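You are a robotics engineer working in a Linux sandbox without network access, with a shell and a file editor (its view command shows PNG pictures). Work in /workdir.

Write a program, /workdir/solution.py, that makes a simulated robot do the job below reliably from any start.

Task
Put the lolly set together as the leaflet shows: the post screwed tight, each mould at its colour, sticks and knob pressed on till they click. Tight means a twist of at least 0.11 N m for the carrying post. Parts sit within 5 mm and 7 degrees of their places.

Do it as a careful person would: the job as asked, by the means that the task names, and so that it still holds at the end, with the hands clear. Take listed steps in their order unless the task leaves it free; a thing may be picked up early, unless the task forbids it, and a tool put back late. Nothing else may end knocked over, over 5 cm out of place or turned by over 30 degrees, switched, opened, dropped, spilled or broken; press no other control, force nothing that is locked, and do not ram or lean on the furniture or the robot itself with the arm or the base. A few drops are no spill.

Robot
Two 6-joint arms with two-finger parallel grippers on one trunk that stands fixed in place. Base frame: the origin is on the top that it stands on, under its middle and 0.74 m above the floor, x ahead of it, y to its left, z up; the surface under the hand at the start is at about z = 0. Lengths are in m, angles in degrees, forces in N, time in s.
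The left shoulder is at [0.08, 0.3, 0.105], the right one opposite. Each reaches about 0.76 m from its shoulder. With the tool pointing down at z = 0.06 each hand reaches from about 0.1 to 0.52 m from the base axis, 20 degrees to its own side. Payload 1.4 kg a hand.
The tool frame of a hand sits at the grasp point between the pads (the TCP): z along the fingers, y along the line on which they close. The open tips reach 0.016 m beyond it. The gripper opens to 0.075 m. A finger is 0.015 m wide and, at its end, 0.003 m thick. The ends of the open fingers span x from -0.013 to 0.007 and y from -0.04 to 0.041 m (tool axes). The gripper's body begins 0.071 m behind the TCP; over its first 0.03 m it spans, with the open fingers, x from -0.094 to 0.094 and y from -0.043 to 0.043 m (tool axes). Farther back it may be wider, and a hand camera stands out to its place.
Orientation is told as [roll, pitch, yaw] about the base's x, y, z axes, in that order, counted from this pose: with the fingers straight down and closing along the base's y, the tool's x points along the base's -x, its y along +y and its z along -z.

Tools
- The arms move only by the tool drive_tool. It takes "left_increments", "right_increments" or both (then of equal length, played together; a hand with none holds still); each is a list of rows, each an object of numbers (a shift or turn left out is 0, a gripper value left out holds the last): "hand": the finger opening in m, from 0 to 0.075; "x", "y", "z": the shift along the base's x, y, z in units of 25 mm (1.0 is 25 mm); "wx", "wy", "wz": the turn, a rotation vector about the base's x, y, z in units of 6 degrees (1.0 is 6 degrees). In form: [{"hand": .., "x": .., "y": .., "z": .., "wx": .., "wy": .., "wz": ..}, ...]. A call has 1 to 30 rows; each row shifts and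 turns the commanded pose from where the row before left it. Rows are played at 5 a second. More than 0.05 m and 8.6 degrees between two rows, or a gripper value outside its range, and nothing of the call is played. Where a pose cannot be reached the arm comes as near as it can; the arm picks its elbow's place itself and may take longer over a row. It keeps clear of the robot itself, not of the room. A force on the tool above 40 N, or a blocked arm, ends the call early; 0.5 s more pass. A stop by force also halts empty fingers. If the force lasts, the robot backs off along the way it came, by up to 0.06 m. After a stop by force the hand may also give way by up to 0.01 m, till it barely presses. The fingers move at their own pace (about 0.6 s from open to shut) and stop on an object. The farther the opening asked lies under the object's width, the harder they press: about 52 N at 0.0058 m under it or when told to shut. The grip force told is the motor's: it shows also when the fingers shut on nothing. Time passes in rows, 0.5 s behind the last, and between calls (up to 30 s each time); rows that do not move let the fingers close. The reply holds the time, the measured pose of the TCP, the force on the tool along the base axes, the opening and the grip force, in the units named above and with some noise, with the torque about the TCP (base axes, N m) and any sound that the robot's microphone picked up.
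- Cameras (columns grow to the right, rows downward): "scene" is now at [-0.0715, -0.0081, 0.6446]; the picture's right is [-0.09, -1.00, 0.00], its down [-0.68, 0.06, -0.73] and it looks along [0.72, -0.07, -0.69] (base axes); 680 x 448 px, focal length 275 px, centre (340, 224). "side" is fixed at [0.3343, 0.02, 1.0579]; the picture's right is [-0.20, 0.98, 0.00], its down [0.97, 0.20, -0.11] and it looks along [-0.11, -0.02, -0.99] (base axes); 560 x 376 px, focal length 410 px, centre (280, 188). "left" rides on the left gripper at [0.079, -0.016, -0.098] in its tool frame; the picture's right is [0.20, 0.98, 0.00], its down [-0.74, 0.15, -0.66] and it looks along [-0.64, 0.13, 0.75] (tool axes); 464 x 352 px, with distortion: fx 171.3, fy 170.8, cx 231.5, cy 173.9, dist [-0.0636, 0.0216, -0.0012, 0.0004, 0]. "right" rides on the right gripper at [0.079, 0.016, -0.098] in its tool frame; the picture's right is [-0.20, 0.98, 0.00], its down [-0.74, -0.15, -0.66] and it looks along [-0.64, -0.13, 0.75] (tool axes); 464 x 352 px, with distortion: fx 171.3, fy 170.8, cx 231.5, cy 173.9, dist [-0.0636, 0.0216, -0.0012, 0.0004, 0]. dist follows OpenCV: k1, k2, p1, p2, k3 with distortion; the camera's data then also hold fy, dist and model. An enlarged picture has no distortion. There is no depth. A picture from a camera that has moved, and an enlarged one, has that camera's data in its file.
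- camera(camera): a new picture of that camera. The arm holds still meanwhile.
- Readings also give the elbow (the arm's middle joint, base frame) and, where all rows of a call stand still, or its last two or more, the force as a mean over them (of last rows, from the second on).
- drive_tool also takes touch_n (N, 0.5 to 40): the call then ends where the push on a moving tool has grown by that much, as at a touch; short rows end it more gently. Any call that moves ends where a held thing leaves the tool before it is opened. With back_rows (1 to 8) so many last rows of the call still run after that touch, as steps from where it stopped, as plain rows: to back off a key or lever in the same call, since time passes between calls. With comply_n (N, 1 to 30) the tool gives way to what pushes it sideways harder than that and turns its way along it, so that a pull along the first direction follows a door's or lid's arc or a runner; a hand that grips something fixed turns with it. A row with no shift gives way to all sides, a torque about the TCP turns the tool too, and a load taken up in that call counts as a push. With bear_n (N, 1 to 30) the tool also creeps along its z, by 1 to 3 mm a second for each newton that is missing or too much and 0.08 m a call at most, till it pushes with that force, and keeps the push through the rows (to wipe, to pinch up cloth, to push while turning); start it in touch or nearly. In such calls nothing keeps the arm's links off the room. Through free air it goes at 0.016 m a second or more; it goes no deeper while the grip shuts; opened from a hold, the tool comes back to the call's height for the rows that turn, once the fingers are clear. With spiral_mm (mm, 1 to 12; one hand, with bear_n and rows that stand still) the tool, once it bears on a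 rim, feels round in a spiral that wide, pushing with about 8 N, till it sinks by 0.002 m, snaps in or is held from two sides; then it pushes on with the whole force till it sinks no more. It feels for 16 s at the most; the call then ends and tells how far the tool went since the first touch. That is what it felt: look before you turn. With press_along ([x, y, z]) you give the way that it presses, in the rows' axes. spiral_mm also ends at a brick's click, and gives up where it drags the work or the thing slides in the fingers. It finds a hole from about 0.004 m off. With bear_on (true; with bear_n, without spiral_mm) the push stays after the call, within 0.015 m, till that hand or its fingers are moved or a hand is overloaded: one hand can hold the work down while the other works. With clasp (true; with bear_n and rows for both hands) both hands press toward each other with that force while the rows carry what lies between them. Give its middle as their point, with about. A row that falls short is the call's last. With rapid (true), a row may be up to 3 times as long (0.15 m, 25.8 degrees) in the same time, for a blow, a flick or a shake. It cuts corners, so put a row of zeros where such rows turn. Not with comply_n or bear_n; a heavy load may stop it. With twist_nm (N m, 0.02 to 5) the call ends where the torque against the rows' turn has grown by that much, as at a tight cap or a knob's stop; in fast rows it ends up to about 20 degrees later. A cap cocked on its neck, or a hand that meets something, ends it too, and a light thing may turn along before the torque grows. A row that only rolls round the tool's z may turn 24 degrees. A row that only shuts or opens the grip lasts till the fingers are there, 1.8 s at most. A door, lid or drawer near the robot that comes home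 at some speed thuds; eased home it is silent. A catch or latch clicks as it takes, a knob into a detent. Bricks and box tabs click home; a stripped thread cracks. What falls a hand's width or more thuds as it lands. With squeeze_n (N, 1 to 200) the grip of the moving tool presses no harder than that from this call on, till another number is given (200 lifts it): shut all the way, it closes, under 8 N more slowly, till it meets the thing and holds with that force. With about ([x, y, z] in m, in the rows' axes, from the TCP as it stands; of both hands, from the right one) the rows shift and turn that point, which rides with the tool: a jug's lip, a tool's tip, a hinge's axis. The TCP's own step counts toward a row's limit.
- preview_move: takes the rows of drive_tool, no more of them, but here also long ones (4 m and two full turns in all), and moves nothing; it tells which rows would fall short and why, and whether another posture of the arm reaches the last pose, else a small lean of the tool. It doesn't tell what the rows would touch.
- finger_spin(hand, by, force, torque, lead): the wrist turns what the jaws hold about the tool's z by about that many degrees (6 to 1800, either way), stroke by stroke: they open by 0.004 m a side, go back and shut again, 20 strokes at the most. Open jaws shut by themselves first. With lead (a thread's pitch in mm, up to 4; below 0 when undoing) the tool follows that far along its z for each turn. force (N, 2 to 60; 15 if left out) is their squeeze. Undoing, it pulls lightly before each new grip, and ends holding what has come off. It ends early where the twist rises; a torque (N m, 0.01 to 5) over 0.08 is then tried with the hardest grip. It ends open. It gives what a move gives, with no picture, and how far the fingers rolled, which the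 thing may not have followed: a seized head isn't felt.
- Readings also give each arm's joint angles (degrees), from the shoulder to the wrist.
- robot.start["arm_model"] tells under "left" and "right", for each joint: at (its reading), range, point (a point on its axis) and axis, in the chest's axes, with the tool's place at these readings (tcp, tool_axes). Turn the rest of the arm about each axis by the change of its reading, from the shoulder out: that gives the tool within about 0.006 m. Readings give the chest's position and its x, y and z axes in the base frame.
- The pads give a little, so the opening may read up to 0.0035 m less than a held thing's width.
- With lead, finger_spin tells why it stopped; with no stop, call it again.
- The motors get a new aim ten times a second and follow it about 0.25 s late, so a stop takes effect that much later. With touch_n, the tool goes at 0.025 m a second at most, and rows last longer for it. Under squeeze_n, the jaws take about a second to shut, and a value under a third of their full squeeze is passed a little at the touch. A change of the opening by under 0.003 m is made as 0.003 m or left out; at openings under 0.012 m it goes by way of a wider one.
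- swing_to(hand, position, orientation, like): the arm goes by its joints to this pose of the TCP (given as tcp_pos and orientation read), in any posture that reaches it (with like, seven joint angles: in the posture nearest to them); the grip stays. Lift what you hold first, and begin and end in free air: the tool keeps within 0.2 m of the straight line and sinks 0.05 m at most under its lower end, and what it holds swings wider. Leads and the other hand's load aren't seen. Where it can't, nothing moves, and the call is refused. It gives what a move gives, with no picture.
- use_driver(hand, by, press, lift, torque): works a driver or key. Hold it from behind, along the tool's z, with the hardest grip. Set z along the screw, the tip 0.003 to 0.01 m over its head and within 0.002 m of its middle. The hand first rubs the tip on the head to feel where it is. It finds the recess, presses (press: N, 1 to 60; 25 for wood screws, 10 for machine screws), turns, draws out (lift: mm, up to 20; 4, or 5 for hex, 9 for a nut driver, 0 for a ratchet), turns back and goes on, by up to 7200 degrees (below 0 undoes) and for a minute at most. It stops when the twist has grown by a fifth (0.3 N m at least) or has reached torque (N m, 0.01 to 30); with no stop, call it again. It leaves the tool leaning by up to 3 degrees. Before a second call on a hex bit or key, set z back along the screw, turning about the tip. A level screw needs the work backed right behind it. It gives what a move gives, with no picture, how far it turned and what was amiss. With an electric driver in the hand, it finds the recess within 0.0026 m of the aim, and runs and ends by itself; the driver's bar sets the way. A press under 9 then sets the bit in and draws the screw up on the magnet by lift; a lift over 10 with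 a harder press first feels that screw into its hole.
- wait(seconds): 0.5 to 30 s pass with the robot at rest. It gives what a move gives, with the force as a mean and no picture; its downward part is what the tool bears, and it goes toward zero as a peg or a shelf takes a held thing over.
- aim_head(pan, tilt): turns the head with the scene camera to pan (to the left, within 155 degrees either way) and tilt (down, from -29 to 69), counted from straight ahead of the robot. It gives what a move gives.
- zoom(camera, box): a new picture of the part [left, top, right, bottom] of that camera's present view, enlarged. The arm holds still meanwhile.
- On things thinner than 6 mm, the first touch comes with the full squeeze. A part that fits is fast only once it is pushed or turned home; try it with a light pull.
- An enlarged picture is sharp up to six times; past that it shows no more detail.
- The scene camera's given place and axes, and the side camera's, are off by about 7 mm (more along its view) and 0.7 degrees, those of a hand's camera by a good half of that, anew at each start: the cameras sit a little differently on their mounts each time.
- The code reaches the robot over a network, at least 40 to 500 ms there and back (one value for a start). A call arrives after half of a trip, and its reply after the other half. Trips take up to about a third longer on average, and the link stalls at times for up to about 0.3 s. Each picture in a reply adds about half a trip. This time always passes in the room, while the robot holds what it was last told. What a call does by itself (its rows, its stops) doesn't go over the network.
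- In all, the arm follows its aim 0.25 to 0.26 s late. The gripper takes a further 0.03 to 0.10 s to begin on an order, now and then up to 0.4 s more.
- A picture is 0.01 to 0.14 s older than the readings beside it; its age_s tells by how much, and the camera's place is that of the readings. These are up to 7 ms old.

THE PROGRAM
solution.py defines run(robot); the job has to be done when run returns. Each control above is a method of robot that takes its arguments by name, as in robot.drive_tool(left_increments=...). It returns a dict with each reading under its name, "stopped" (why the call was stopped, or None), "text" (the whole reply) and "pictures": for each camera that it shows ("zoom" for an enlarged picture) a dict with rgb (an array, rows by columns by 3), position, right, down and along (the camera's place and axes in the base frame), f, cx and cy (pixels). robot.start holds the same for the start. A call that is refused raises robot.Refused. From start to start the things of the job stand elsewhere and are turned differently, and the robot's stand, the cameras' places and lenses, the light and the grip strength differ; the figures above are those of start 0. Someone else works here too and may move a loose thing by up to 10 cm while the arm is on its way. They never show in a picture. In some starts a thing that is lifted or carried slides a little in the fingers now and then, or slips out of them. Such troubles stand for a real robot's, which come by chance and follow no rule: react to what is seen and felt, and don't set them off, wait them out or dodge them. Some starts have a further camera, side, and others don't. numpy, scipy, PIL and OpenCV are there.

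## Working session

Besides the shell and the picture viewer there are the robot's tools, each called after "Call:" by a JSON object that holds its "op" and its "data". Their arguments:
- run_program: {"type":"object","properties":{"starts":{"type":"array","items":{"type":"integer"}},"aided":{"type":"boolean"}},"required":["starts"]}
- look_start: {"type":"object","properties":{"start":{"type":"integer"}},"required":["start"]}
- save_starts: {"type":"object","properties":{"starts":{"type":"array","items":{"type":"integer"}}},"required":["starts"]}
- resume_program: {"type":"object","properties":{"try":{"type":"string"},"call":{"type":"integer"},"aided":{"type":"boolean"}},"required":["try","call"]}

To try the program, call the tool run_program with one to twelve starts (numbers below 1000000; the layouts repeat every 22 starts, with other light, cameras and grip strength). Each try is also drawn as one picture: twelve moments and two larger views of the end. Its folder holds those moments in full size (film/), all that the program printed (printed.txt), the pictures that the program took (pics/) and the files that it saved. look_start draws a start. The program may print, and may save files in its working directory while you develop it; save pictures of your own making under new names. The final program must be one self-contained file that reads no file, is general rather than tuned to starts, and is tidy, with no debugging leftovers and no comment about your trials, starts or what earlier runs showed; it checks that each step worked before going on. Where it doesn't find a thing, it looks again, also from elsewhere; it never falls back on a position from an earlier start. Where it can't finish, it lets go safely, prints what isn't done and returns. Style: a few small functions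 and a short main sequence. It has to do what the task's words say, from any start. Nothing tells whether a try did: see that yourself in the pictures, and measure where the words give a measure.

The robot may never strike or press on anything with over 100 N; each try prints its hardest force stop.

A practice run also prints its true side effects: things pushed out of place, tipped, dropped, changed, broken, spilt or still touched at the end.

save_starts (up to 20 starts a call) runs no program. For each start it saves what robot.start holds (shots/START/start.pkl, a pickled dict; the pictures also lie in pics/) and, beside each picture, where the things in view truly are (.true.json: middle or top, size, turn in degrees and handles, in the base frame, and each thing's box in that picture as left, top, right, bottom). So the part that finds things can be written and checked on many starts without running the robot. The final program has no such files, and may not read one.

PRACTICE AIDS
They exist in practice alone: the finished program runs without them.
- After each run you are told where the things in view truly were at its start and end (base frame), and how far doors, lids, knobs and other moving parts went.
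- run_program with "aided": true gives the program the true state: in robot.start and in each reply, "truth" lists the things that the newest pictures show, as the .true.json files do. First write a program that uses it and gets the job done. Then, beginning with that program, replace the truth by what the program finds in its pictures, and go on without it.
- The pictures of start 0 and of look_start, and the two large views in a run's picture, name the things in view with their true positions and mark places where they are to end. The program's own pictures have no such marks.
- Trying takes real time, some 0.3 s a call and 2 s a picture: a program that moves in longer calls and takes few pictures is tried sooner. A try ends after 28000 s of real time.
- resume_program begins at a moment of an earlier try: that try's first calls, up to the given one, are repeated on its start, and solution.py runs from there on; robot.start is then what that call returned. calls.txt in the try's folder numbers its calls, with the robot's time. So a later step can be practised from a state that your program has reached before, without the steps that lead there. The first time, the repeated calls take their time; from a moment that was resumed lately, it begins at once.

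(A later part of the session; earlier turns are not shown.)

```bash
cd /workdir && cat src/arm.py src/room.py src/grips.py
```

```text
# ---------------------------------------------------------------- an arm, its camera and its errors

PARK = np.array([12, -35, 100, 48, 0, 0], float)
GIVE = np.array([0.74, 0.74, 0.74, 5.9, 6.4, 6.2])  # degrees that each joint yields to a newton metre
ROW_UNITS = np.repeat([0.025, np.radians(6)], 3)
SHAKE = np.array([1.0, 1.2, -1.2, 1.2, 1.0, 1.0])
# What the readings leave out, give or take: the joints' offsets and their flex under gravity, shift and turn of the
# hand's camera, shift and lean of the arm's foot (mm and degrees).
ERRORS = np.r_[0, 0, 0, 0, 0, 0, 0.04, 0.03, 0.3, -1.0, 0, 0, 0, 0, 0, 0, 0, 0, -1.5, 0, -0.6]
ERROR_SPREAD = np.r_[1, 1, 1, 4, 3, 3, 0.04, 0.06, 0.15, 0.3, 4, 4, 6, 0.4, 0.4, 0.4, 12, 10, 4, 0.3, 0.4]


class Trouble(Exception):
    """A step did not work out."""


def camera_frame(picture):
    return pose(picture["position"], np.array([picture["right"], picture["down"], picture["along"]]).T)


def bent(q, errors):
    """By how many degrees the joints truly differ from their readings q."""
    lean = np.radians(q[1:4].sum() - 180)
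    pitch = -1.37 * np.sin(lean)
    elbow = 4.57 * np.cos(np.radians(q[1] + q[2] - 103.8)) + pitch
    shoulder = 7.43 * np.sin(np.radians(q[1])) + elbow
    side = 0.5 * np.cos(lean) * np.sin(np.radians(q[4]))
    return errors[:6] + np.r_[0, errors[6:10] * (shoulder, elbow, pitch, side), 0]


def most_push(tool):
    """The hardest downward push (N) that the soft wrist gives with the tool in this attitude."""
    return min(34.0, 18 / GIVE[3] / (np.hypot(*tool[:2, :3] @ (0.044, 0, 0.24)) + 0.001))


def zoom_box(picture, frame, points, border=0.15):
    """The part of a camera's picture that shows the points."""
    size = np.array(picture["rgb"].shape[1::-1])
    p = apply(inv(frame), points)
    p = p[:, :2] / np.maximum(p[:, 2:], 0.02)
    p *= 1 - 0.05 * ("dist" in picture) * np.minimum((p ** 2).sum(1, keepdims=True), 2)
    p = p * picture["f"] + (picture["cx"], picture["cy"])
    half = size / 2 * np.clip((1 + 2 * border) * (np.ptp(p, axis=0) / size).max(), 1 / 6, 1)
    middle = np.clip((p.min(0) + p.max(0)) / 2, half, size - half)
    return [int(round(v)) for v in np.r_[middle - half, middle + half]]


class Arm:
    """One arm. Its poses are true ones: the errors of its readings are taken off."""

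    def __init__(self, robot, side):
        self.robot, self.side = robot, side
        self.base = shift(0.06, 0.3 if side == "left" else -0.3)
        self.reply, self.lens, self.push = robot.start, robot.start["pictures"][side], 0.0
        self.take_stock()
        self.mount = inv(self.order) @ camera_frame(self.lens)
        self.set_errors(ERRORS)
        self.white, self.calibrated, self.clicked, self.other = 1.0, False, False, None
        self.holds, self.held, self.span = None, None, 0.0
        self.park = PARK * (1 if side == "left" else -1, 1, 1, 1, 1, 1)

    def joints(self):
        return inverse(self.base, read_pose(self.reply, self.side))

    def width(self):
        return self.reply[self.side + "_width"]

    def set_errors(self, errors):
        self.errors = errors
        self.camera = self.mount @ pose(errors[10:13] / 1000, rot(np.radians(errors[13:16])))
        self.foot = self.base @ pose(errors[16:19] / 1000, rot(np.radians([errors[19], errors[20], 0])))

    def frames(self, q=None):
        q = self.joints() if q is None else q
        return link_frames(self.foot, q + bent(q, self.errors))

    def tool(self, q=None):
        return self.frames(q)[-1]

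    def eye(self, q=None):
        return self.tool(q) @ self.camera

    def solve(self, tool, least=2.0):
        """The readings at which the tool is truly at this pose; None where it cannot get."""
        true = inverse(self.foot, tool)
        if margin(true) < least:
            return None
        q = true - bent(true - bent(true, self.errors), self.errors)
        return q if margin(q) >= least else None

    def need(self, tool):
        q = self.solve(tool, 0.0)
        if q is None:
            raise Trouble("a pose is out of the %s arm's reach" % self.side)
        return q

    def levers(self, q):
        """How far the tool sinks, in metres a radian, as each joint turns."""
        return (forward(self.base, q)[2, 3] - np.array([forward(self.base, q + e)[2, 3] for e in np.eye(6) * 0.1])) / np.radians(0.1)

    def leaning(self, q, push):
        """The pose to order for the soft joints to stay at q while the tool pushes straight down with so many newtons."""
        return forward(self.base, q + push * self.levers(q) * GIVE if push else q)

    def take_stock(self):
        self.aim = self.joints()
        self.order = self.leaning(self.aim, self.push)

    def drive(self, rows):
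        try:
            self.reply = self.robot.drive_tool(**{self.side + "_increments": rows})
            hitch = self.reply["stopped"]
        except self.robot.Refused as refusal:
            hitch = refusal
        self.clicked |= any(word in self.reply.get("heard", "") for word in ("click", "snap"))
        if not hitch and "out of reach" in self.reply["text"]:
            hitch = self.miss(self.tool(self.aim)) > 0.012 and "it fell short"
            self.take_stock()
        if hitch:
            self.push = 0.0
            self.take_stock()
            raise Trouble("the %s arm was held up: %s" % (self.side, hitch))
        if "leant on" in self.reply["text"]:
            self.aim = self.joints()
            raise Trouble("the %s arm has brushed against something" % self.side)

    def play(self, postures, push=None):
        """Run through joint postures, one a row, while the downward push changes to a new value, or through several."""
        steps, order, stages = [], self.order, np.r_[self.push, self.push if push is None else push]
        pushes = np.interp(np.linspace(0, len(stages) - 1, len(postures) + 1)[1:], range(len(stages)), stages)
        for self.aim, self.push in zip(postures, pushes):
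            step = step_between(order, self.leaning(self.aim, self.push))
            parts = int(max(np.linalg.norm(step[:3]) / 0.045, np.linalg.norm(step[3:]) / 0.14)) + 1
            steps += [step / parts] * parts
            order = stepped(order, step)
        for first in range(0, len(steps), 30):
            self.order = functools.reduce(stepped, steps[first:first + 30], self.order)
            self.drive([dict(zip(("x", "y", "z", "wx", "wy", "wz"), (step / ROW_UNITS).tolist()))
                        for step in steps[first:first + 30]])

    def swing(self, goal):
        """Go by the joints to a posture, starting and ending gently."""
        start = self.aim
        far = np.linalg.norm(self.tool(goal)[:3, 3] - self.tool(start)[:3, 3])
        rows = int(max(np.abs(goal - start).max() / 4, far / 0.02)) + 2
        self.play([start + (goal - start) * (1 - np.cos(np.pi * k / rows)) / 2 for k in range(1, rows + 1)])

    def follow(self, tools, pace=0.005, shake=0.0, push=None):
        """Go straight from pose to pose, so many metres a row. Shaking frees the joints from their friction."""
        line = []
        for start, end in zip([self.tool(self.aim)] + tools, tools):
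            step = step_between(start, end)
            rows = int(max(np.linalg.norm(step[:3]), 0.15 * np.linalg.norm(step[3:])) / pace) + 1
            line += [self.need(stepped(start, step * k / rows)) for k in range(1, rows + 1)]
        sizes = np.r_[np.ones(len(line)), np.linspace(0.9, 0.3, 6), 0] * shake if shake else np.zeros(len(line))
        self.play([line[min(k, len(line) - 1)] + SHAKE * size * (-1) ** k for k, size in enumerate(sizes)], push)

    def slide(self, tool, **manner):
        self.follow([tool], **manner)

    def press(self, tool, force):
        """Push straight down at a pose, and ease off in the same call, before the strained arm counts as blocked."""
        q = self.need(tool)
        self.play([q + SHAKE * 0.5 * (-1) ** k for k in range(19)] + [q], [0.7 * force, force, force, 0.7 * force, 7])

    def above(self, tool):
        return self.tool()[2, 3] - tool[2, 3]

    def miss(self, tool):
        step = step_between(self.tool(), tool)
        return np.linalg.norm(step[:3]) + 0.05 * np.linalg.norm(step[3:])

    def settle(self, tool, within=0.0012):
        """Come to rest at a pose in free air, as closely as the joints' friction lets the arm."""
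        goal = self.need(tool)
        for count in range(4):
            self.play([goal + SHAKE * size * (-1) ** k for k, size in enumerate(np.r_[np.linspace(1, 0.2, 10), 0])])
            miss, force = self.miss(tool), np.linalg.norm(self.reply[self.side + "_wrist_force"])
            if miss > 0.012 and count or miss > 0.004 and force > 12:
                raise Trouble("the %s arm does not get where it should" % self.side)
            self.take_stock()
            if miss < within:
                return

    def grip(self, opening):
        opening = float(np.clip(opening, 0, 0.075))
        if abs(opening - self.width()) > 0.003:
            self.drive([{"hand": opening}] + [{}] * 2)

    def snap(self, points, border=0.15):
        """An enlarged picture of the points, and the joint readings at which it was taken."""
        box_ = zoom_box(self.lens, self.eye(), points, border)
        picture = self.robot.zoom(camera=self.side, box=box_)["pictures"]["zoom"]
        return picture, inverse(self.base, camera_frame(picture) @ inv(self.mount))

    def look(self, points, border=0.15):
        picture, q = self.snap(points, border)
        return View(picture, self.eye(q), self.white)

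# ---------------------------------------------------------------- keeping clear of things

FINGER = Shape([[box((-9, 7), (0, 2.5), (16,)), box((-22, 7), (0, 5), (0,))],
                [box((-22, 7), (0, 5), (0,)), box((-42, 8), (0, 14), (-24,)), box((-62, 9), (0, 20), (-40,)),
                 box((-62, 10), (0, 26), (-68,))],
                [box((-62,), (0, 14), (-40, -68)), box((-97,), (0, 14), (-53, -68))]], spacing=4)
PALM = Shape([[box((-97, 10), (-43, 43), (-66, -96))], [box((-94, -70), (-25, 25), (-96, -108))],
              [ring(29, -96, 12) - (44, 0, 0), ring(29, -170, 12) - (44, 0, 0)]], spacing=9)
CAMERA = Shape([[box((68, 108), (-3, 35), (-93, -133))], [box((-15,), (-6, 6), (-108, -122)), box((80,), (8, 22), (-106, -120))]],
               spacing=7)
MOTOR = Shape([[apply(turn("y", 90), ring(30, x, 12)) - UP * WRIST_DROP * 1000 for x in (35, 95)]], spacing=9)
FOOT = Shape([[ring(55, 0, 16), ring(55, 145, 16)], [box((-36, 36), (-100, 100), (0, 6))]], spacing=7)
POLE = Shape([[ring(58, 0, 16), ring(58, 30, 16), ring(45, 500, 16)]], spacing=12)
LEAFLET = Shape([[box((505, 515), (-400, 400), (0, 330))]], spacing=12)
LINK = Shape([[ring(50 * np.cos(a), 50 * np.sin(a), 10) for a in np.linspace(-1.3, 1.3, 5)]], spacing=12)
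MIRROR = np.diag([1.0, -1.0, 1.0, 1.0])


def hand_parts(side, opening):
    """The gripper as shapes with their places in the tool's frame."""
    jaw = shift(y=opening / 2)
    return [(FINGER, jaw), (FINGER, MIRROR @ jaw), (PALM, np.eye(4)), (CAMERA, MIRROR if side == "left" else np.eye(4))]


def hand_points(side, opening):
    return np.vstack([apply(at, shape.skin) for shape, at in hand_parts(side, opening)])


def bones(frames):
    """Points along the middle of upper arm, forearm and wrist, from the frames of their joints."""
    shoulder, elbow, wrist, centre, _ = (frame[:3, 3] for frame in frames)
    k = np.linspace(0, 1, 12)[:, None]
    return np.vstack([shoulder + (elbow - shoulder) * k, elbow + (wrist - elbow) * k, centre])


def arm_bodies(arm, q):
    """An arm in a posture, as shapes with their places."""
    frames = arm.frames(q)
    return ([(shape, frames[-1] @ at) for shape, at in hand_parts(arm.side, arm.width())]
            + [(LINK, pose(point)) for point in bones(frames)[::2]] + [(MOTOR, frames[2]), (FOOT, arm.foot)])


def elbow_room(q, points):
    """How far points on the tool keep from where the robot would stop them short of its own foot and upper arm."""
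    shoulder, _, _, _, tool = link_frames(np.eye(4), q)
    points = apply(tool, points)
    column = np.c_[np.hypot(*points[:, :2].T) - 0.055, points[:, 2] - 0.145]
    plate = np.abs(points) - (0.036, 0.1, 0.006)
    limb = np.abs(apply(inv(shoulder), points) - UP * UPPER_ARM / 2) - UP * UPPER_ARM / 2
    return min(np.linalg.norm(np.maximum(outside, 0), axis=1).min() - least
               for outside, least in ((column, 0.01), (plate, 0.025), (limb, 0.04)))


class Room:
    """All that one arm has to keep clear of while the other is parked."""

    def __init__(self, arm, things, without=()):
        self.arm = arm
        bodies = [(FOOT, arm.foot), (POLE, np.eye(4)), (LEAFLET, np.eye(4))] + arm_bodies(arm.other, arm.other.park)
        bodies += [(SHAPES[name], at) for name, at in things.items() if name not in without]
        self.bodies = [(shape, inv(at)) for shape, at in bodies]
        boxes = [apply(at, shape.corners) for shape, at in bodies]
        self.lows, self.highs = np.array([b.min(0) for b in boxes]), np.array([b.max(0) for b in boxes])

    def gap(self, points, most, first=0):
        """How near the points come to the table or any body from the first on, up to the most that matters."""
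        low, high = points.min(0), points.max(0)
        most = min(most, low[2] + 0.002)
        for k in np.flatnonzero(((self.lows < high + most) & (self.highs > low - most)).all(1)):
            if k >= first and most > 0:
                most = self.bodies[k][0].gap(apply(self.bodies[k][1], points), most)
        return most

    def clearance(self, q, carried, most):
        """The same for the arm in a posture, with points that ride on its tool."""
        frames = self.arm.frames(q)
        points, links = apply(frames[-1], carried), bones(frames)
        most = min(self.gap(points, most), cdist(points[::7], links[:19]).min() - 0.035)
        return min(self.gap(apply(frames[2], MOTOR.skin), most), self.gap(links[6:], most + 0.045, first=1) - 0.045)

    def passable(self, a, b, carried, ends, wanted):
        """Whether the way by the joints from a to b keeps the wanted gap, or nearly that of the end it is close to."""
        count = int(np.abs(b - a).max() / 1.5) + 2
        for k in np.random.default_rng(0).permutation(count):
            q = a + (b - a) * k / (count - 1)
            least = min([wanted] + [gap - 0.002 + 0.0007 * np.abs(q - end).max() for end, gap in ends])
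            if self.clearance(q, carried, wanted) < least:
                return False
        return True

    def route(self, goal, carried, wanted):
        """Postures that lead from the present one to the goal, by way of others tried at random."""
        arm, random = self.arm, np.random.default_rng(0)
        ends = [(q, self.clearance(q, carried, wanted)) for q in (arm.aim, goal)]
        if self.passable(arm.aim, goal, carried, ends, wanted):
            return [goal]
        trees = [[[arm.aim]], [[goal]]]
        for attempt in range(400):
            a, b = (tree[random.integers(len(tree))][-1] for tree in trees)
            wide = min(1.0, 0.3 + attempt / 40)
            step = wide * random.normal((0, 0, 0.09, 0, 0, 0), (0.06, 0.06, 0.04, 0.3, 0.3, 0.3))
            via = arm.solve(stepped(arm.tool(a + (b - a) * random.choice([0, 0.5, 1])), step))
            if via is None or self.clearance(via, carried, wanted) < wanted:
                continue
            ways = [next((way + [via] for way in sorted(tree, key=lambda way: np.abs(way[-1] - via).max() + 30 * len(way))[:4]
                          if self.passable(way[-1], via, carried, ends, wanted)), None) for tree in trees]
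            if ways[0] and ways[1]:
                return ways[0][1:] + ways[1][-2::-1]
            for tree, way in zip(trees, ways):
                tree += [way] if way else []
        if wanted < 0.01:
            raise Trouble("there is no free way for the %s arm" % arm.side)
        return self.route(goal, carried, 0.6 * wanted)

    def travel(self, goal, carried, wanted=0.02):
        for q in self.route(goal, carried, wanted):
            self.arm.swing(q)

# ---------------------------------------------------------------- how the parts are held and where they belong

PLAY = 0.016  # how much wider than a part the fingers stand when they come and go


class Grip:
    """A way to hold a part: the tool's poses in the part's frame that its symmetry makes alike."""

    def __init__(self, tool, copies, width, cost, yields=0.005):
        self.tools = [turn("z", 360 * k / copies) @ tool for k in range(copies)]
        self.width, self.cost, self.least = width, cost, width - yields


def grips_across(shape, copies, height, yaw, width, flattest=0):
    """The grips across a width of a part, at a height, for all tilts of the tool from the flattest on that clear it."""
    for tilt, back in itertools.product(range(-110, 111, 5), (0, 9)):
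        tool = shift(z=height / 1000) @ turn("z", yaw) @ turn("y", -tilt) @ DOWN @ shift(x=0.002, z=-back / 1000)
        if (abs(tilt) >= flattest and (tilt % 10 == 0 or 0 < tilt < 90)
                and shape.distance(apply(tool, hand_points("left", width / 1000 + 0.006)[::3])).min() > 0.002):
            yield Grip(tool, copies, width / 1000, abs(tilt - 20) / 30 + back / 4 + (yaw != 90) / 2)


def flange_grips():
    """Grips on the rim of a stick's flange, beside the plug, to get it out of a corner."""
    for angle, roll in itertools.product(range(-80, 91, 10), (0, 180)):
        facing = shift(z=0.0015) @ turn("z", angle) @ turn("x", 90) @ turn("z", roll)
        tools = (facing @ shift(x=0.001, z=-back / 2000) for back in range(50, 90))
        tool = next(tool for tool in tools if STICK.distance(apply(tool, hand_points("left", 0.0075))).min() > 0.0012)
        yield Grip(tool @ shift(z=0.0015), 2, 0.012, 9, yields=0.011)


class Kind:
    """A kind of part (mm). It is lifted by so much to come free; entry is how far above its seat it meets its host, loose
    how high it may stand once it is in, and push the most that fastening it takes (N). It comes in the slots of a rack, and
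    lies on the table turned about x and y."""

    def __init__(self, shape, copies, across, lift, entry, loose, push, rack, slots, lying):
        self.shape, self.copies, self.push = shape, copies, push
        self.lift, self.entry, self.loose = lift / 1000, entry / 1000, loose / 1000
        self.rack, self.slots = rack, [pose(np.array(slot) / 1000) for slot in slots]
        turns = [turn("x", x) @ turn("y", y) for x, y in lying]
        self.rests = [raised(t, -apply(t, shape.corners)[:, 2].min()) for t in turns]
        self.grips = sorted((grip for way in across for grip in grips_across(shape, copies, *way)), key=lambda grip: grip.cost)

    def lift_at(self, at):
        return self.lift if tilt_of(at) < 30 else 0.04


KINDS = {
    "post": Kind(POST, copies=8, across=[(109, 22.5, 24)], lift=50, entry=12, loose=9, push=9,
                 rack="tall rack", slots=[(45, 78, 4)], lying=[(92.5, 0)]),
    "knob": Kind(KNOB, copies=16, across=[(28, 90, 34)], lift=35, entry=11, loose=8, push=26,
                 rack="tall rack", slots=[(-45, 78, 34)], lying=[(0, 0), (78, 0)]),
    "mould": Kind(MOULD, copies=2, across=[(78, 90, 46), (78, 0, 26.8), (45, 90, 43, 70)], lift=50, entry=28, loose=4, push=0,
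                  rack="low rack", slots=MOULD_SLOTS,
                  lying=[(0, 0), (87.8, 0), (0, 87.6), (180, 0)]),
    "stick": Kind(STICK, copies=2, across=[(26, 90, 23.6), (26, 0, 11.9), (16, 90, 23.6, 70), (-40, 90, 11, 70)],
                  lift=72, entry=56, loose=45, push=16, rack="tall rack", slots=STICK_SLOTS,
                  lying=[(108, 0), (74.5, 0), (0, 115), (0, 68)])}
KINDS["stick"].grips += flange_grips()
# Each part's host and its seat there.
SEATS = {"post": ("stand", shift(z=DECK / 1000)), "knob": ("post", shift(z=0.1246))}
for _colour, _pocket in POCKETS.items():
    SEATS[_colour + " mould"] = ("stand", shift(_pocket[0] / 1000, _pocket[1] / 1000, POCKET_FLOOR / 1000))
    SEATS[_colour + " stick"] = (_colour + " mould", shift(z=0.088))
# The leaflet's steps.
STEPS = [["post"], ["knob"]] + [[colour + kind for colour in row] for row in (("yellow", "orange", "red"), ("purple", "blue", "green"))
                                for kind in (" mould", " stick")]
ORDER = sum(STEPS, [])
RACKS = ["low rack", "tall rack"]


def kind_of(name):
    return KINDS[name.split()[-1]]


def seat_of(name, things):
    host, seat = SEATS[name]
    return things[host] @ seat


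def seat_on_stand(name):
    host, seat = SEATS[name]
    return seat if host == "stand" else seat_on_stand(host) @ seat
```

```bash
cd /workdir && cat src/cell.py src/survey.py
```

```text
# ---------------------------------------------------------------- what the robot knows


class Cell:
    """The robot, where the things are believed to be, which parts are in their seats, and which have been made fast.

    doubts holds the things that are still to be found for sure, each with its best fit so far, and stops the waystations
    at which each part has been set down."""

    def __init__(self, robot):
        self.robot, self.things, self.seated, self.fast, self.head = robot, {}, [], set(), None
        self.doubts, self.stops = dict.fromkeys(RACKS + ORDER), collections.defaultdict(list)
        self.tries, self.misses, self.mishaps, self.random = collections.Counter(), [], 0, np.random.default_rng(0)
        self.arms = [Arm(robot, "left"), Arm(robot, "right")]
        self.arms[0].other, self.arms[1].other = self.arms[::-1]

    def room(self, arm, *without):
        return Room(arm, self.things, without + (arm.holds,))

    def holder(self, name):
        return next((arm for arm in self.arms if arm.holds == name), None)

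    def with_stand_at(self, at):
        """The things' places if the stand is at a pose, with the parts on it squarely in their seats."""
        things = {**self.things, "stand": at}
        for name in self.seated:
            things[name] = at @ seat_on_stand(name)
            if name not in self.fast:
                things[name][2, 3] = self.things[name][2, 3]
        if "post" in self.seated:
            things["post"] = things["post"] @ turn("z", yaw_of(self.things["post"]) - yaw_of(self.things["stand"]))
        return things

    def place(self, name, at):
        self.things = self.with_stand_at(at) if name == "stand" else {**self.things, name: at}

    def bodies(self, name, at):
        """What else there is, as shapes with their places, if a thing is at a pose."""
        things = self.with_stand_at(at) if name == "stand" else dict(self.things)
        things.update({arm.holds: arm.tool() @ arm.held for arm in self.arms if arm.holds})
        return ([(SHAPES[other], place) for other, place in things.items() if other != name]
                + [body for arm in self.arms for body in arm_bodies(arm, arm.joints())])

    def slots(self, name):
        """The free slots of a part's rack."""
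        kind = kind_of(name)
        slots = [self.things[kind.rack] @ slot for slot in kind.slots if kind.rack in self.things]
        return [slot for slot in slots
                if all(apart(slot, at, kind.shape) > 0.03 for other, at in self.things.items() if other != name and other in SEATS)]

    def lift_of(self, name):
        """How far a part has to rise to come free."""
        at = self.things[name]
        return kind_of(name).lift_at(at) - ((at - seat_of(name, self.things))[2, 3] if name in self.seated else 0)

    def note_seated(self, name, fast):
        self.seated += [name] * (name not in self.seated)
        if fast and name not in self.fast:
            self.fast.add(name)
            self.mishaps = 0

    def whim(self):
        """A random cost that grows with each further mishap on one part, so that other ways get tried."""
        return self.random.uniform(0, max(0, self.mishaps - 1))

    def wariness(self, tool):
        """The added cost of a pose that is like those at which taking a part has failed."""
        return 3 * sum(alike(tool, miss, 0.02) for miss in self.misses)

    def doubt(self, name):
        if name in SEATS:
            self.doubts[name] = None

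    def note_found(self, name, found):
        self.doubts[name] = found
        if found:
            self.things[name] = found.at
            if found.sure():
                del self.doubts[name]

    def at_seat(self, name):
        """Whether a part stands in its seat, fast or not."""
        if name in self.doubts:
            return False
        kind, off = kind_of(name), inv(seat_of(name, self.things)) @ self.things[name]
        if name in self.fast:
            return np.linalg.norm(off[:3, 3]) < 0.015
        return (np.hypot(*off[:2, 3]) < 0.007 and -0.006 < off[2, 3] < kind.loose and tilt_of(off) < 8
                and (kind.copies > 2 or abs(wrap(yaw_of(off), 180)) < 10))


def travel(cell, arm, q):
    """Bring the arm, with what it holds, to a posture, once the other is out of the way."""
    if np.abs(arm.other.aim - arm.other.park).max() > 3:
        travel_alone(cell, arm.other, arm.other.park)
    travel_alone(cell, arm, q)


def carried(arm):
    """Points on the hand and on what it holds, in the tool's frame."""
    points = hand_points(arm.side, arm.width())
    return np.vstack([points, apply(arm.held, SHAPES[arm.holds].skin)]) if arm.holds else points


def travel_alone(cell, arm, q):
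    cell.room(arm).travel(q, carried(arm))


def park(cell, arm):
    if np.abs(arm.aim - arm.park).max() > 3:
        travel_alone(cell, arm, arm.park)

# ---------------------------------------------------------------- finding the things

TABLE = box((0.08, 0.5), (-0.48, 0.44), (0, 0.1))
YAWS = [turn("z", yaw) for yaw in range(0, 360, 15)]
# How far off a guess may be: for a thing at rest, for one that leans, and in a camera that is not yet set right.
RESTING, LEANING, UNLEVELLED = (10, 10, 0.3, 0.3, 0.3, 12), (20, 20, 20, 20, 20, 20), (20, 20, 25, 1.5, 1.5, 12)


class Head:
    """The scene camera, which stays as it is aimed."""

    def __init__(self, robot):
        self.robot, self.fix, self.white, self.levelled = robot, np.eye(4), 1.0, False
        robot.aim_head(pan=0, tilt=55)
        self.lens = robot.camera(camera="scene")["pictures"]["scene"]
        self.white = white_of(self.look(TABLE, 0).rgb)

    def look(self, points, border=0.15):
        box_ = zoom_box(self.lens, self.fix @ camera_frame(self.lens), points, border)
        picture = self.robot.zoom(camera="scene", box=box_)["pictures"]["zoom"]
        return View(picture, self.fix @ camera_frame(picture), self.white)

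    def level_on(self, stand):
        """Set the camera's frame right so that the stand lies flat on the table, and give the stand's pose."""
        seen = fit([self.look(apply(stand, STAND.corners))], STAND, "white", stand, UNLEVELLED).at
        self.fix, self.levelled = flat(seen) @ inv(seen) @ self.fix, True
        return flat(seen)


def on_table(point):
    return -0.05 < point[0] < 0.52 and abs(point[1]) < 0.54


def stand_guesses(view):
    """Poses at which the deck's pattern of pockets shows, with the labels' colours the right way round."""
    x, y = np.meshgrid(np.arange(-116, 117, 2), np.arange(-76, 77, 2), indexing="ij")
    holes = sum((np.abs(x - a) < 22) & (np.abs(y - b) < 13) for a, b in POCKETS.values())
    pattern = ((np.abs(x) < 110) & (np.abs(y) < 70) & (holes == 0)).astype(np.float32)
    x, y = np.meshgrid(*[np.arange(-0.36, 0.36, 0.002)] * 2, indexing="ij")
    found = []
    for yaw in range(0, 180, 4):
        frame = shift(0.3) @ turn("z", yaw)
        top = sample(view.likeness("white"), view.project(apply(frame, np.dstack([x, y, 0 * x + DECK / 1000]))))
        _, score, _, (j, i) = cv2.minMaxLoc(cv2.matchTemplate(top, pattern - pattern.mean(), cv2.TM_CCOEFF))
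        found.append((score, frame @ shift(x[i, j] + 0.116, y[i, j] + 0.076)))

    def labelled(at):
        spots = {colour: box(a + np.arange(-12, 13, 6), b * 61 / ROW + np.arange(-4, 5, 2), [DECK]) / 1000
                 for colour, (a, b) in POCKETS.items()}
        return sum(sample(view.likeness(colour), view.project(apply(at, points))[None]).mean()
                   for colour, points in spots.items())

    return [max(at, at @ turn("z", 180), key=labelled) for _, at in sorted(found, key=lambda item: -item[0])[:3]]


def silhouette(view, shape, at, corner, size):
    """The pixels, in a square of the view, of what shows of a shape above the rack that it may hang in."""
    mask = np.zeros((size, size), np.uint8)
    for piece in shape.pieces[:2] if shape is STICK and tilt_of(at) < 20 else shape.pieces:
        outline = cv2.convexHull(np.round((view.project(apply(at, piece)) - corner) * 8).astype(np.int32))
        cv2.fillConvexPoly(mask, outline, 1, shift=3)
    return mask


def centred(view, pixel, shape, at):
    """The pose, shifted on its level till the shape's middle is seen at the pixel."""
    middle = apply(at, shape.centre)
    return pose(view.on_level(pixel, middle[2]) - middle) @ at


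def laid(view, pixel, shape, rest, things):
    """The same for a pose of rest, on the highest top that is seen there, or on the table."""
    for level in (0.064, 0.034, 0.014):
        at = centred(view, pixel, shape, raised(rest, level))
        spot = [*apply(at, shape.centre)[:2], level]
        if any(abs(SHAPES[name].distance(apply(inv(things[name]), [spot]))[0]) < 0.002 for name in RACKS + ["stand"] if name in things):
            return at
    return centred(view, pixel, shape, rest)


def coloured_guesses(view, name, things):
    """Poses at which a part covers a patch of its colour that no other thing explains, the best covers first."""
    kind, found, coloured = kind_of(name), [], (view.likeness(COLOURS[name]) > 0.5).astype(np.uint8)
    for other, at in things.items():
        if other != name and COLOURS[other] == COLOURS[name]:
            taken = silhouette(view, SHAPES[other], at, 0, view.size[0])[:view.size[1]]
            coloured[cv2.dilate(taken, np.ones((3, 3))) > 0] = 0
    count, labels, stats, middles = cv2.connectedComponentsWithStats(coloured)
    for k in range(1, count):
        place = view.on_level(middles[k], 0.04)
        scale = view.f / np.linalg.norm(place - view.frame[:3, 3])
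        if not on_table(place) or not 3.5e-4 < stats[k, cv2.CC_STAT_AREA] / scale ** 2 < 0.012:
            continue
        size = int(3 * kind.shape.radius * scale)
        corner = np.round(middles[k] - size / 2).astype(int)
        patch = np.pad(labels == k, size)[corner[1] + size:corner[1] + 2 * size, corner[0] + size:corner[0] + 2 * size]
        rests = [laid(view, middles[k], kind.shape, rest, things) for rest in kind.rests]
        for rest in rests + [shift(z=kind.slots[0][2, 3])] * (kind.rack not in things):
            for yaw in YAWS[:len(YAWS) // 2 if rest[2, 2] ** 2 > 0.99 else None]:
                at = centred(view, middles[k], kind.shape, yaw @ rest)
                off = np.argwhere(silhouette(view, kind.shape, at, corner, size)).mean(0)[::-1] + corner - middles[k]
                at = centred(view, middles[k] - off, kind.shape, at)
                mask = silhouette(view, kind.shape, at, corner, size) > 0
                found.append(((mask & patch).sum() / (mask | patch).sum(), at))
    return [at for _, at in sorted(found, key=lambda item: -item[0])]


def knob_guesses(view, things):
    """Poses at which the knob's ball fills a pale circle."""
    radius = 0.017 * view.f / np.linalg.norm(view.on_level(view.middle, 0.04) - view.frame[:3, 3])
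    circles = cv2.HoughCircles(np.clip(view.rgb.min(2), 0, 255).astype(np.uint8), cv2.HOUGH_GRADIENT, 1, radius, param1=50,
                               param2=8, minRadius=int(0.7 * radius), maxRadius=int(1.4 * radius) + 1)
    pixels = [p[:2] for p in (circles[0] if circles is not None else [])
              if on_table(view.on_level(p[:2], 0.04)) and view.likeness("white")[int(p[1]), int(p[0])] > 0.4]
    upright, lying = KINDS["knob"].rests
    return [laid(view, pixel, KNOB, rest, things) for pixel in pixels[:10] for rest in [upright] + [yaw @ lying for yaw in YAWS[::2]]]


def rack_guesses(things, rack):
    """Poses at which the parts that stand upright are in the rack's slots, as many of them as may be."""
    parts = [(at[:2, 3] @ (1, 1j), np.array([slot[:2, 3] @ (1, 1j) for slot in kind_of(name).slots])) for name, at in things.items()
             if name in SEATS and kind_of(name).rack == rack and abs(at[2, 3] - kind_of(name).slots[0][2, 3]) < 0.008]
    ranked, guesses = [], []
    for (a, first), (b, second) in itertools.combinations(parts, 2):
        for s, t in itertools.product(first, second):
            if s != t and abs(abs(a - b) - abs(s - t)) < 0.012:
                spin = np.exp(1j * np.angle((b - a) / (t - s)))
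                middle = (a + b - spin * (s + t)) / 2
                misses = sum(min(0.02, np.abs(middle + spin * slots - spot).min()) for spot, slots in parts)
                ranked.append((misses, shift(middle.real, middle.imag) @ turn("z", np.angle(spin, deg=True))))
    ranked.sort(key=lambda item: item[0])
    for misses, at in ranked:
        if misses < ranked[0][0] + 0.012 and all(np.abs(at - other)[:2].dot((0.1, 0, 0, 1)).max() > 0.015 for other in guesses):
            guesses.append(at)
    return guesses


def guesses_for(cell, view, name):
    """The places made for a thing, and the poses at which the view seems to show it."""
    things = cell.things
    if name not in SEATS:
        around = [shift(*step) @ things[name] for step in box(*[np.arange(-0.09, 0.1, 0.03)] * 2, [0])] if name in things else []
        return [], (stand_guesses(view) if name == "stand" else rack_guesses(things, name)) + around
    places = cell.slots(name) + ([seat_of(name, things)] if SEATS[name][0] in things else [])
    guesses = knob_guesses(view, things) if name == "knob" else coloured_guesses(view, name, things)

    def over_a_hole(at):
        return tilt_of(at) < 30 and any(np.hypot(*(at - place)[:2, 3]) < 0.02 and (at - place)[2, 3] > 0.004 for place in places)

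    return places, [at for at in guesses if not over_a_hole(at)][:None if name == "knob" else 10]


def fit_thing(cell, view, name, at, slack, search=0.008, pivot=None, trust=0.0):
    """Fit a thing in a view, leaving out what the other things and the robot hide of it."""
    view.blockers = in_the_way(cell.bodies(name, at), view.frame[:3, 3], SHAPES[name], at)
    pivot = pose(apply(at, SHAPES[name].centre)) if pivot is None else pivot
    return fit([view], SHAPES[name], COLOURS[name], at, slack, pivot, search, trust=trust)


def in_the_way(bodies, eye, shape, at):
    """Those of the bodies that may hide a part of the shape from the eye."""
    sight = apply(at, shape.centre) - eye
    near = []
    for other, place in bodies:
        middle = apply(place, other.centre) - eye
        share = np.clip(middle @ sight / (sight @ sight), 0, 1)
        if np.linalg.norm(middle - share * sight) < other.radius + share * shape.radius:
            close = other.distance(apply(inv(place), [eye]))[0] < 0.04
            if not (close and other is CAMERA):
                near.append((other, place, 0.0015 if other in (FINGER, PALM) else 0.003 * close))
    return near


def apart(a, b, shape):
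    return np.linalg.norm(apply(a, shape.centre) - apply(b, shape.centre))


def locate(cell, camera, wide, name):
    """Search a wide view for a thing and check the best guesses in close ones. Gives the best fit, or None."""
    shape, (places, guesses) = SHAPES[name], guesses_for(cell, wide, name)
    usual = RESTING if cell.head.levelled else UNLEVELLED

    def ranked(view, poses, slack, search):
        fits = [fit_thing(cell, view, name, at, slack, search) for at in poses]
        for found in fits:
            found.bonus = 0.1 * any(np.abs((found.at - place)[:3, 3] / (2, 2, 1)).max() < 0.003 for place in places)
        fits = [found for found in fits if apply(found.at, shape.corners)[:, 2].min() > -0.006 or name == "stand"]
        return sorted(fits, key=Fit.merit, reverse=True)

    rough, checked = ranked(wide, places + guesses, usual, 0.008 if name in SEATS else 0.02), []
    rough.sort(key=lambda found: not (found.bonus and found.share > 0.35))
    for _ in range(3):
        if not rough or any(found.sure() for found in checked):
            break
        near = [found.at for found in rough if apart(found.at, rough[0].at, shape) < 0.05][:8]
        rough = [found for found in rough if apart(found.at, rough[0].at, shape) >= 0.05]
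        close = camera.look(apply(near[0], shape.corners), 0.3 if name in SEATS else 0.1)
        fits = ranked(close, near, usual, 0.005)
        if name in SEATS and not any(found.sure() for found in fits):
            fits += ranked(close, near, LEANING, 0.008)
        checked += [found for found in fits if found.share > 0.5 and found.count > (25 if name in SEATS else 110)]
    return max(checked, key=Fit.merit, default=None)


def look_around(cell, name, best=None):
    """Search for a thing with the hands' cameras, first where it seems to be, and give its pose."""
    spots = [cell.things[name][:2, 3]] if name in cell.things else []
    spots += [(x, y * side) for side in (-1, 1) for x, y in ((0.3, 0.3), (0.3, 0.05), (0.15, 0.15), (0.15, 0.42))]
    for k, spot in enumerate(spots):
        arm, centre = cell.arms[int(spot[1] < 0)], np.r_[spot, 0.03]
        for q in [] if arm.holds else viewpoints(arm, cell.room(arm), centre, 1 if k else 3):
            travel(cell, arm, q)
            arm.settle(arm.tool(q), 0.004)
            found = locate(cell, arm, arm.look(centre + box(*[(-0.15, 0.15)] * 2, [0])), name)
            best = max(filter(None, (best, found)), key=Fit.merit, default=None)
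            if best and best.sure():
                return best.at
    if best is None:
        raise Trouble("the %s is nowhere to be seen" % name)
    return best.at


def still_there(cell, view, name):
    at = cell.things[name]
    found = fit_thing(cell, view, name, at, (3, 3, 1, 1, 1, 3), 0.0)
    return found.hidden() or found.share > 0.4 and apart(found.at, at, SHAPES[name]) < 0.004


def follow_stand(cell):
    """Note where the stand has slid to, as the scene camera shows it. False if it is not near where it was."""
    at = cell.things["stand"]
    view = cell.head.look(apply(at, STAND.corners))
    found = first_good(fit_thing(cell, view, "stand", at, RESTING, search) for search in (0.0, 0.015))
    if found.share > 0.55 and found.count > 60:
        cell.place("stand", flat(found.at))
        return True
    return found.shown < 60


def find_stand(cell):
    if "stand" in cell.things and follow_stand(cell):
        return
    found = locate(cell, cell.head, cell.head.look(TABLE, 0), "stand")
    at = found.at if found else look_around(cell, "stand")
    if not cell.head.levelled:
        at = cell.head.level_on(at)
    if any(name.endswith("mould") for name in cell.seated) and at[:3, 0] @ cell.things["stand"][:3, 0] < 0:
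        at = at @ turn("z", 180)
    cell.place("stand", flat(at))


def find_counter(view):
    """The counter begins where the table's colour ends on the right."""
    x, y = np.meshgrid(np.arange(0.14, 0.6, 0.004), np.arange(0.36, -0.56, -0.002), indexing="ij")
    rgb = sample(view.rgb, view.project(np.dstack([x, y, 0 * x])))
    tint = rgb / (rgb.sum(2, keepdims=True) + 1)
    some = tint[:90:3, :360:6].reshape(-1, 3)
    table = some[np.argmax((cdist(some, some) < 0.01).sum(1))]
    unlike = np.percentile(np.linalg.norm(tint - table, axis=2), 8, axis=0)
    return shift(y=y[0, 3 + np.argmax((unlike[6:] - unlike[:-6]) * (y[0, 3:-3] < -0.37))])


def find_racks(cell, wide, racks, parts):
    """Find racks by the parts that stand in their slots, and keep those parts' places as first guesses."""
    for name in parts:
        if kind_of(name).copies == 2 and kind_of(name).rack in racks:
            others = {other: at for other, at in cell.things.items() if other not in RACKS}
            for at in coloured_guesses(wide, name, others)[:1]:
                cell.things[name] = fit_thing(cell, wide, name, at, RESTING).at
    for name in racks:
        cell.note_found(name, locate(cell, cell.head, wide, name))
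    for name in [name for name in parts if name in cell.things]:
        at = cell.things.pop(name)
        cell.things.update({name: slot for slot in cell.slots(name) if apart(slot, at, SHAPES[name]) < 0.015})


def survey(cell):
    """Park the arms and bring the places of all things up to date, as far as the scene camera shows them."""
    for arm in cell.arms:
        park(cell, arm)
    find_stand(cell)
    if cell.seated:
        close = cell.head.look(apply(cell.things["stand"], box((-0.11, 0.11), (-0.07, 0.07), (0, 0.2))), 0)
        cell.seated = [name for name in cell.seated if name not in cell.doubts and still_there(cell, close, name)]
    wide, before = cell.head.look(TABLE, 0), cell.things
    if "counter" not in before:
        before["counter"] = find_counter(wide)
    lost = [name for name in RACKS + ORDER if name not in cell.seated and not cell.holder(name)
            and (name in cell.doubts or not still_there(cell, wide, name))]
    parts = [name for name in lost if name in SEATS]
    cell.things = {name: at for name, at in before.items() if name not in parts}
    find_racks(cell, wide, [name for name in lost if name in RACKS], parts)
    for name in parts:
        cell.note_found(name, locate(cell, cell.head, wide, name))
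    for name in [name for name in parts if name in cell.doubts and len(parts) > 1]:
        cell.note_found(name, locate(cell, cell.head, wide, name))
    cell.things = {**before, **cell.things}
```

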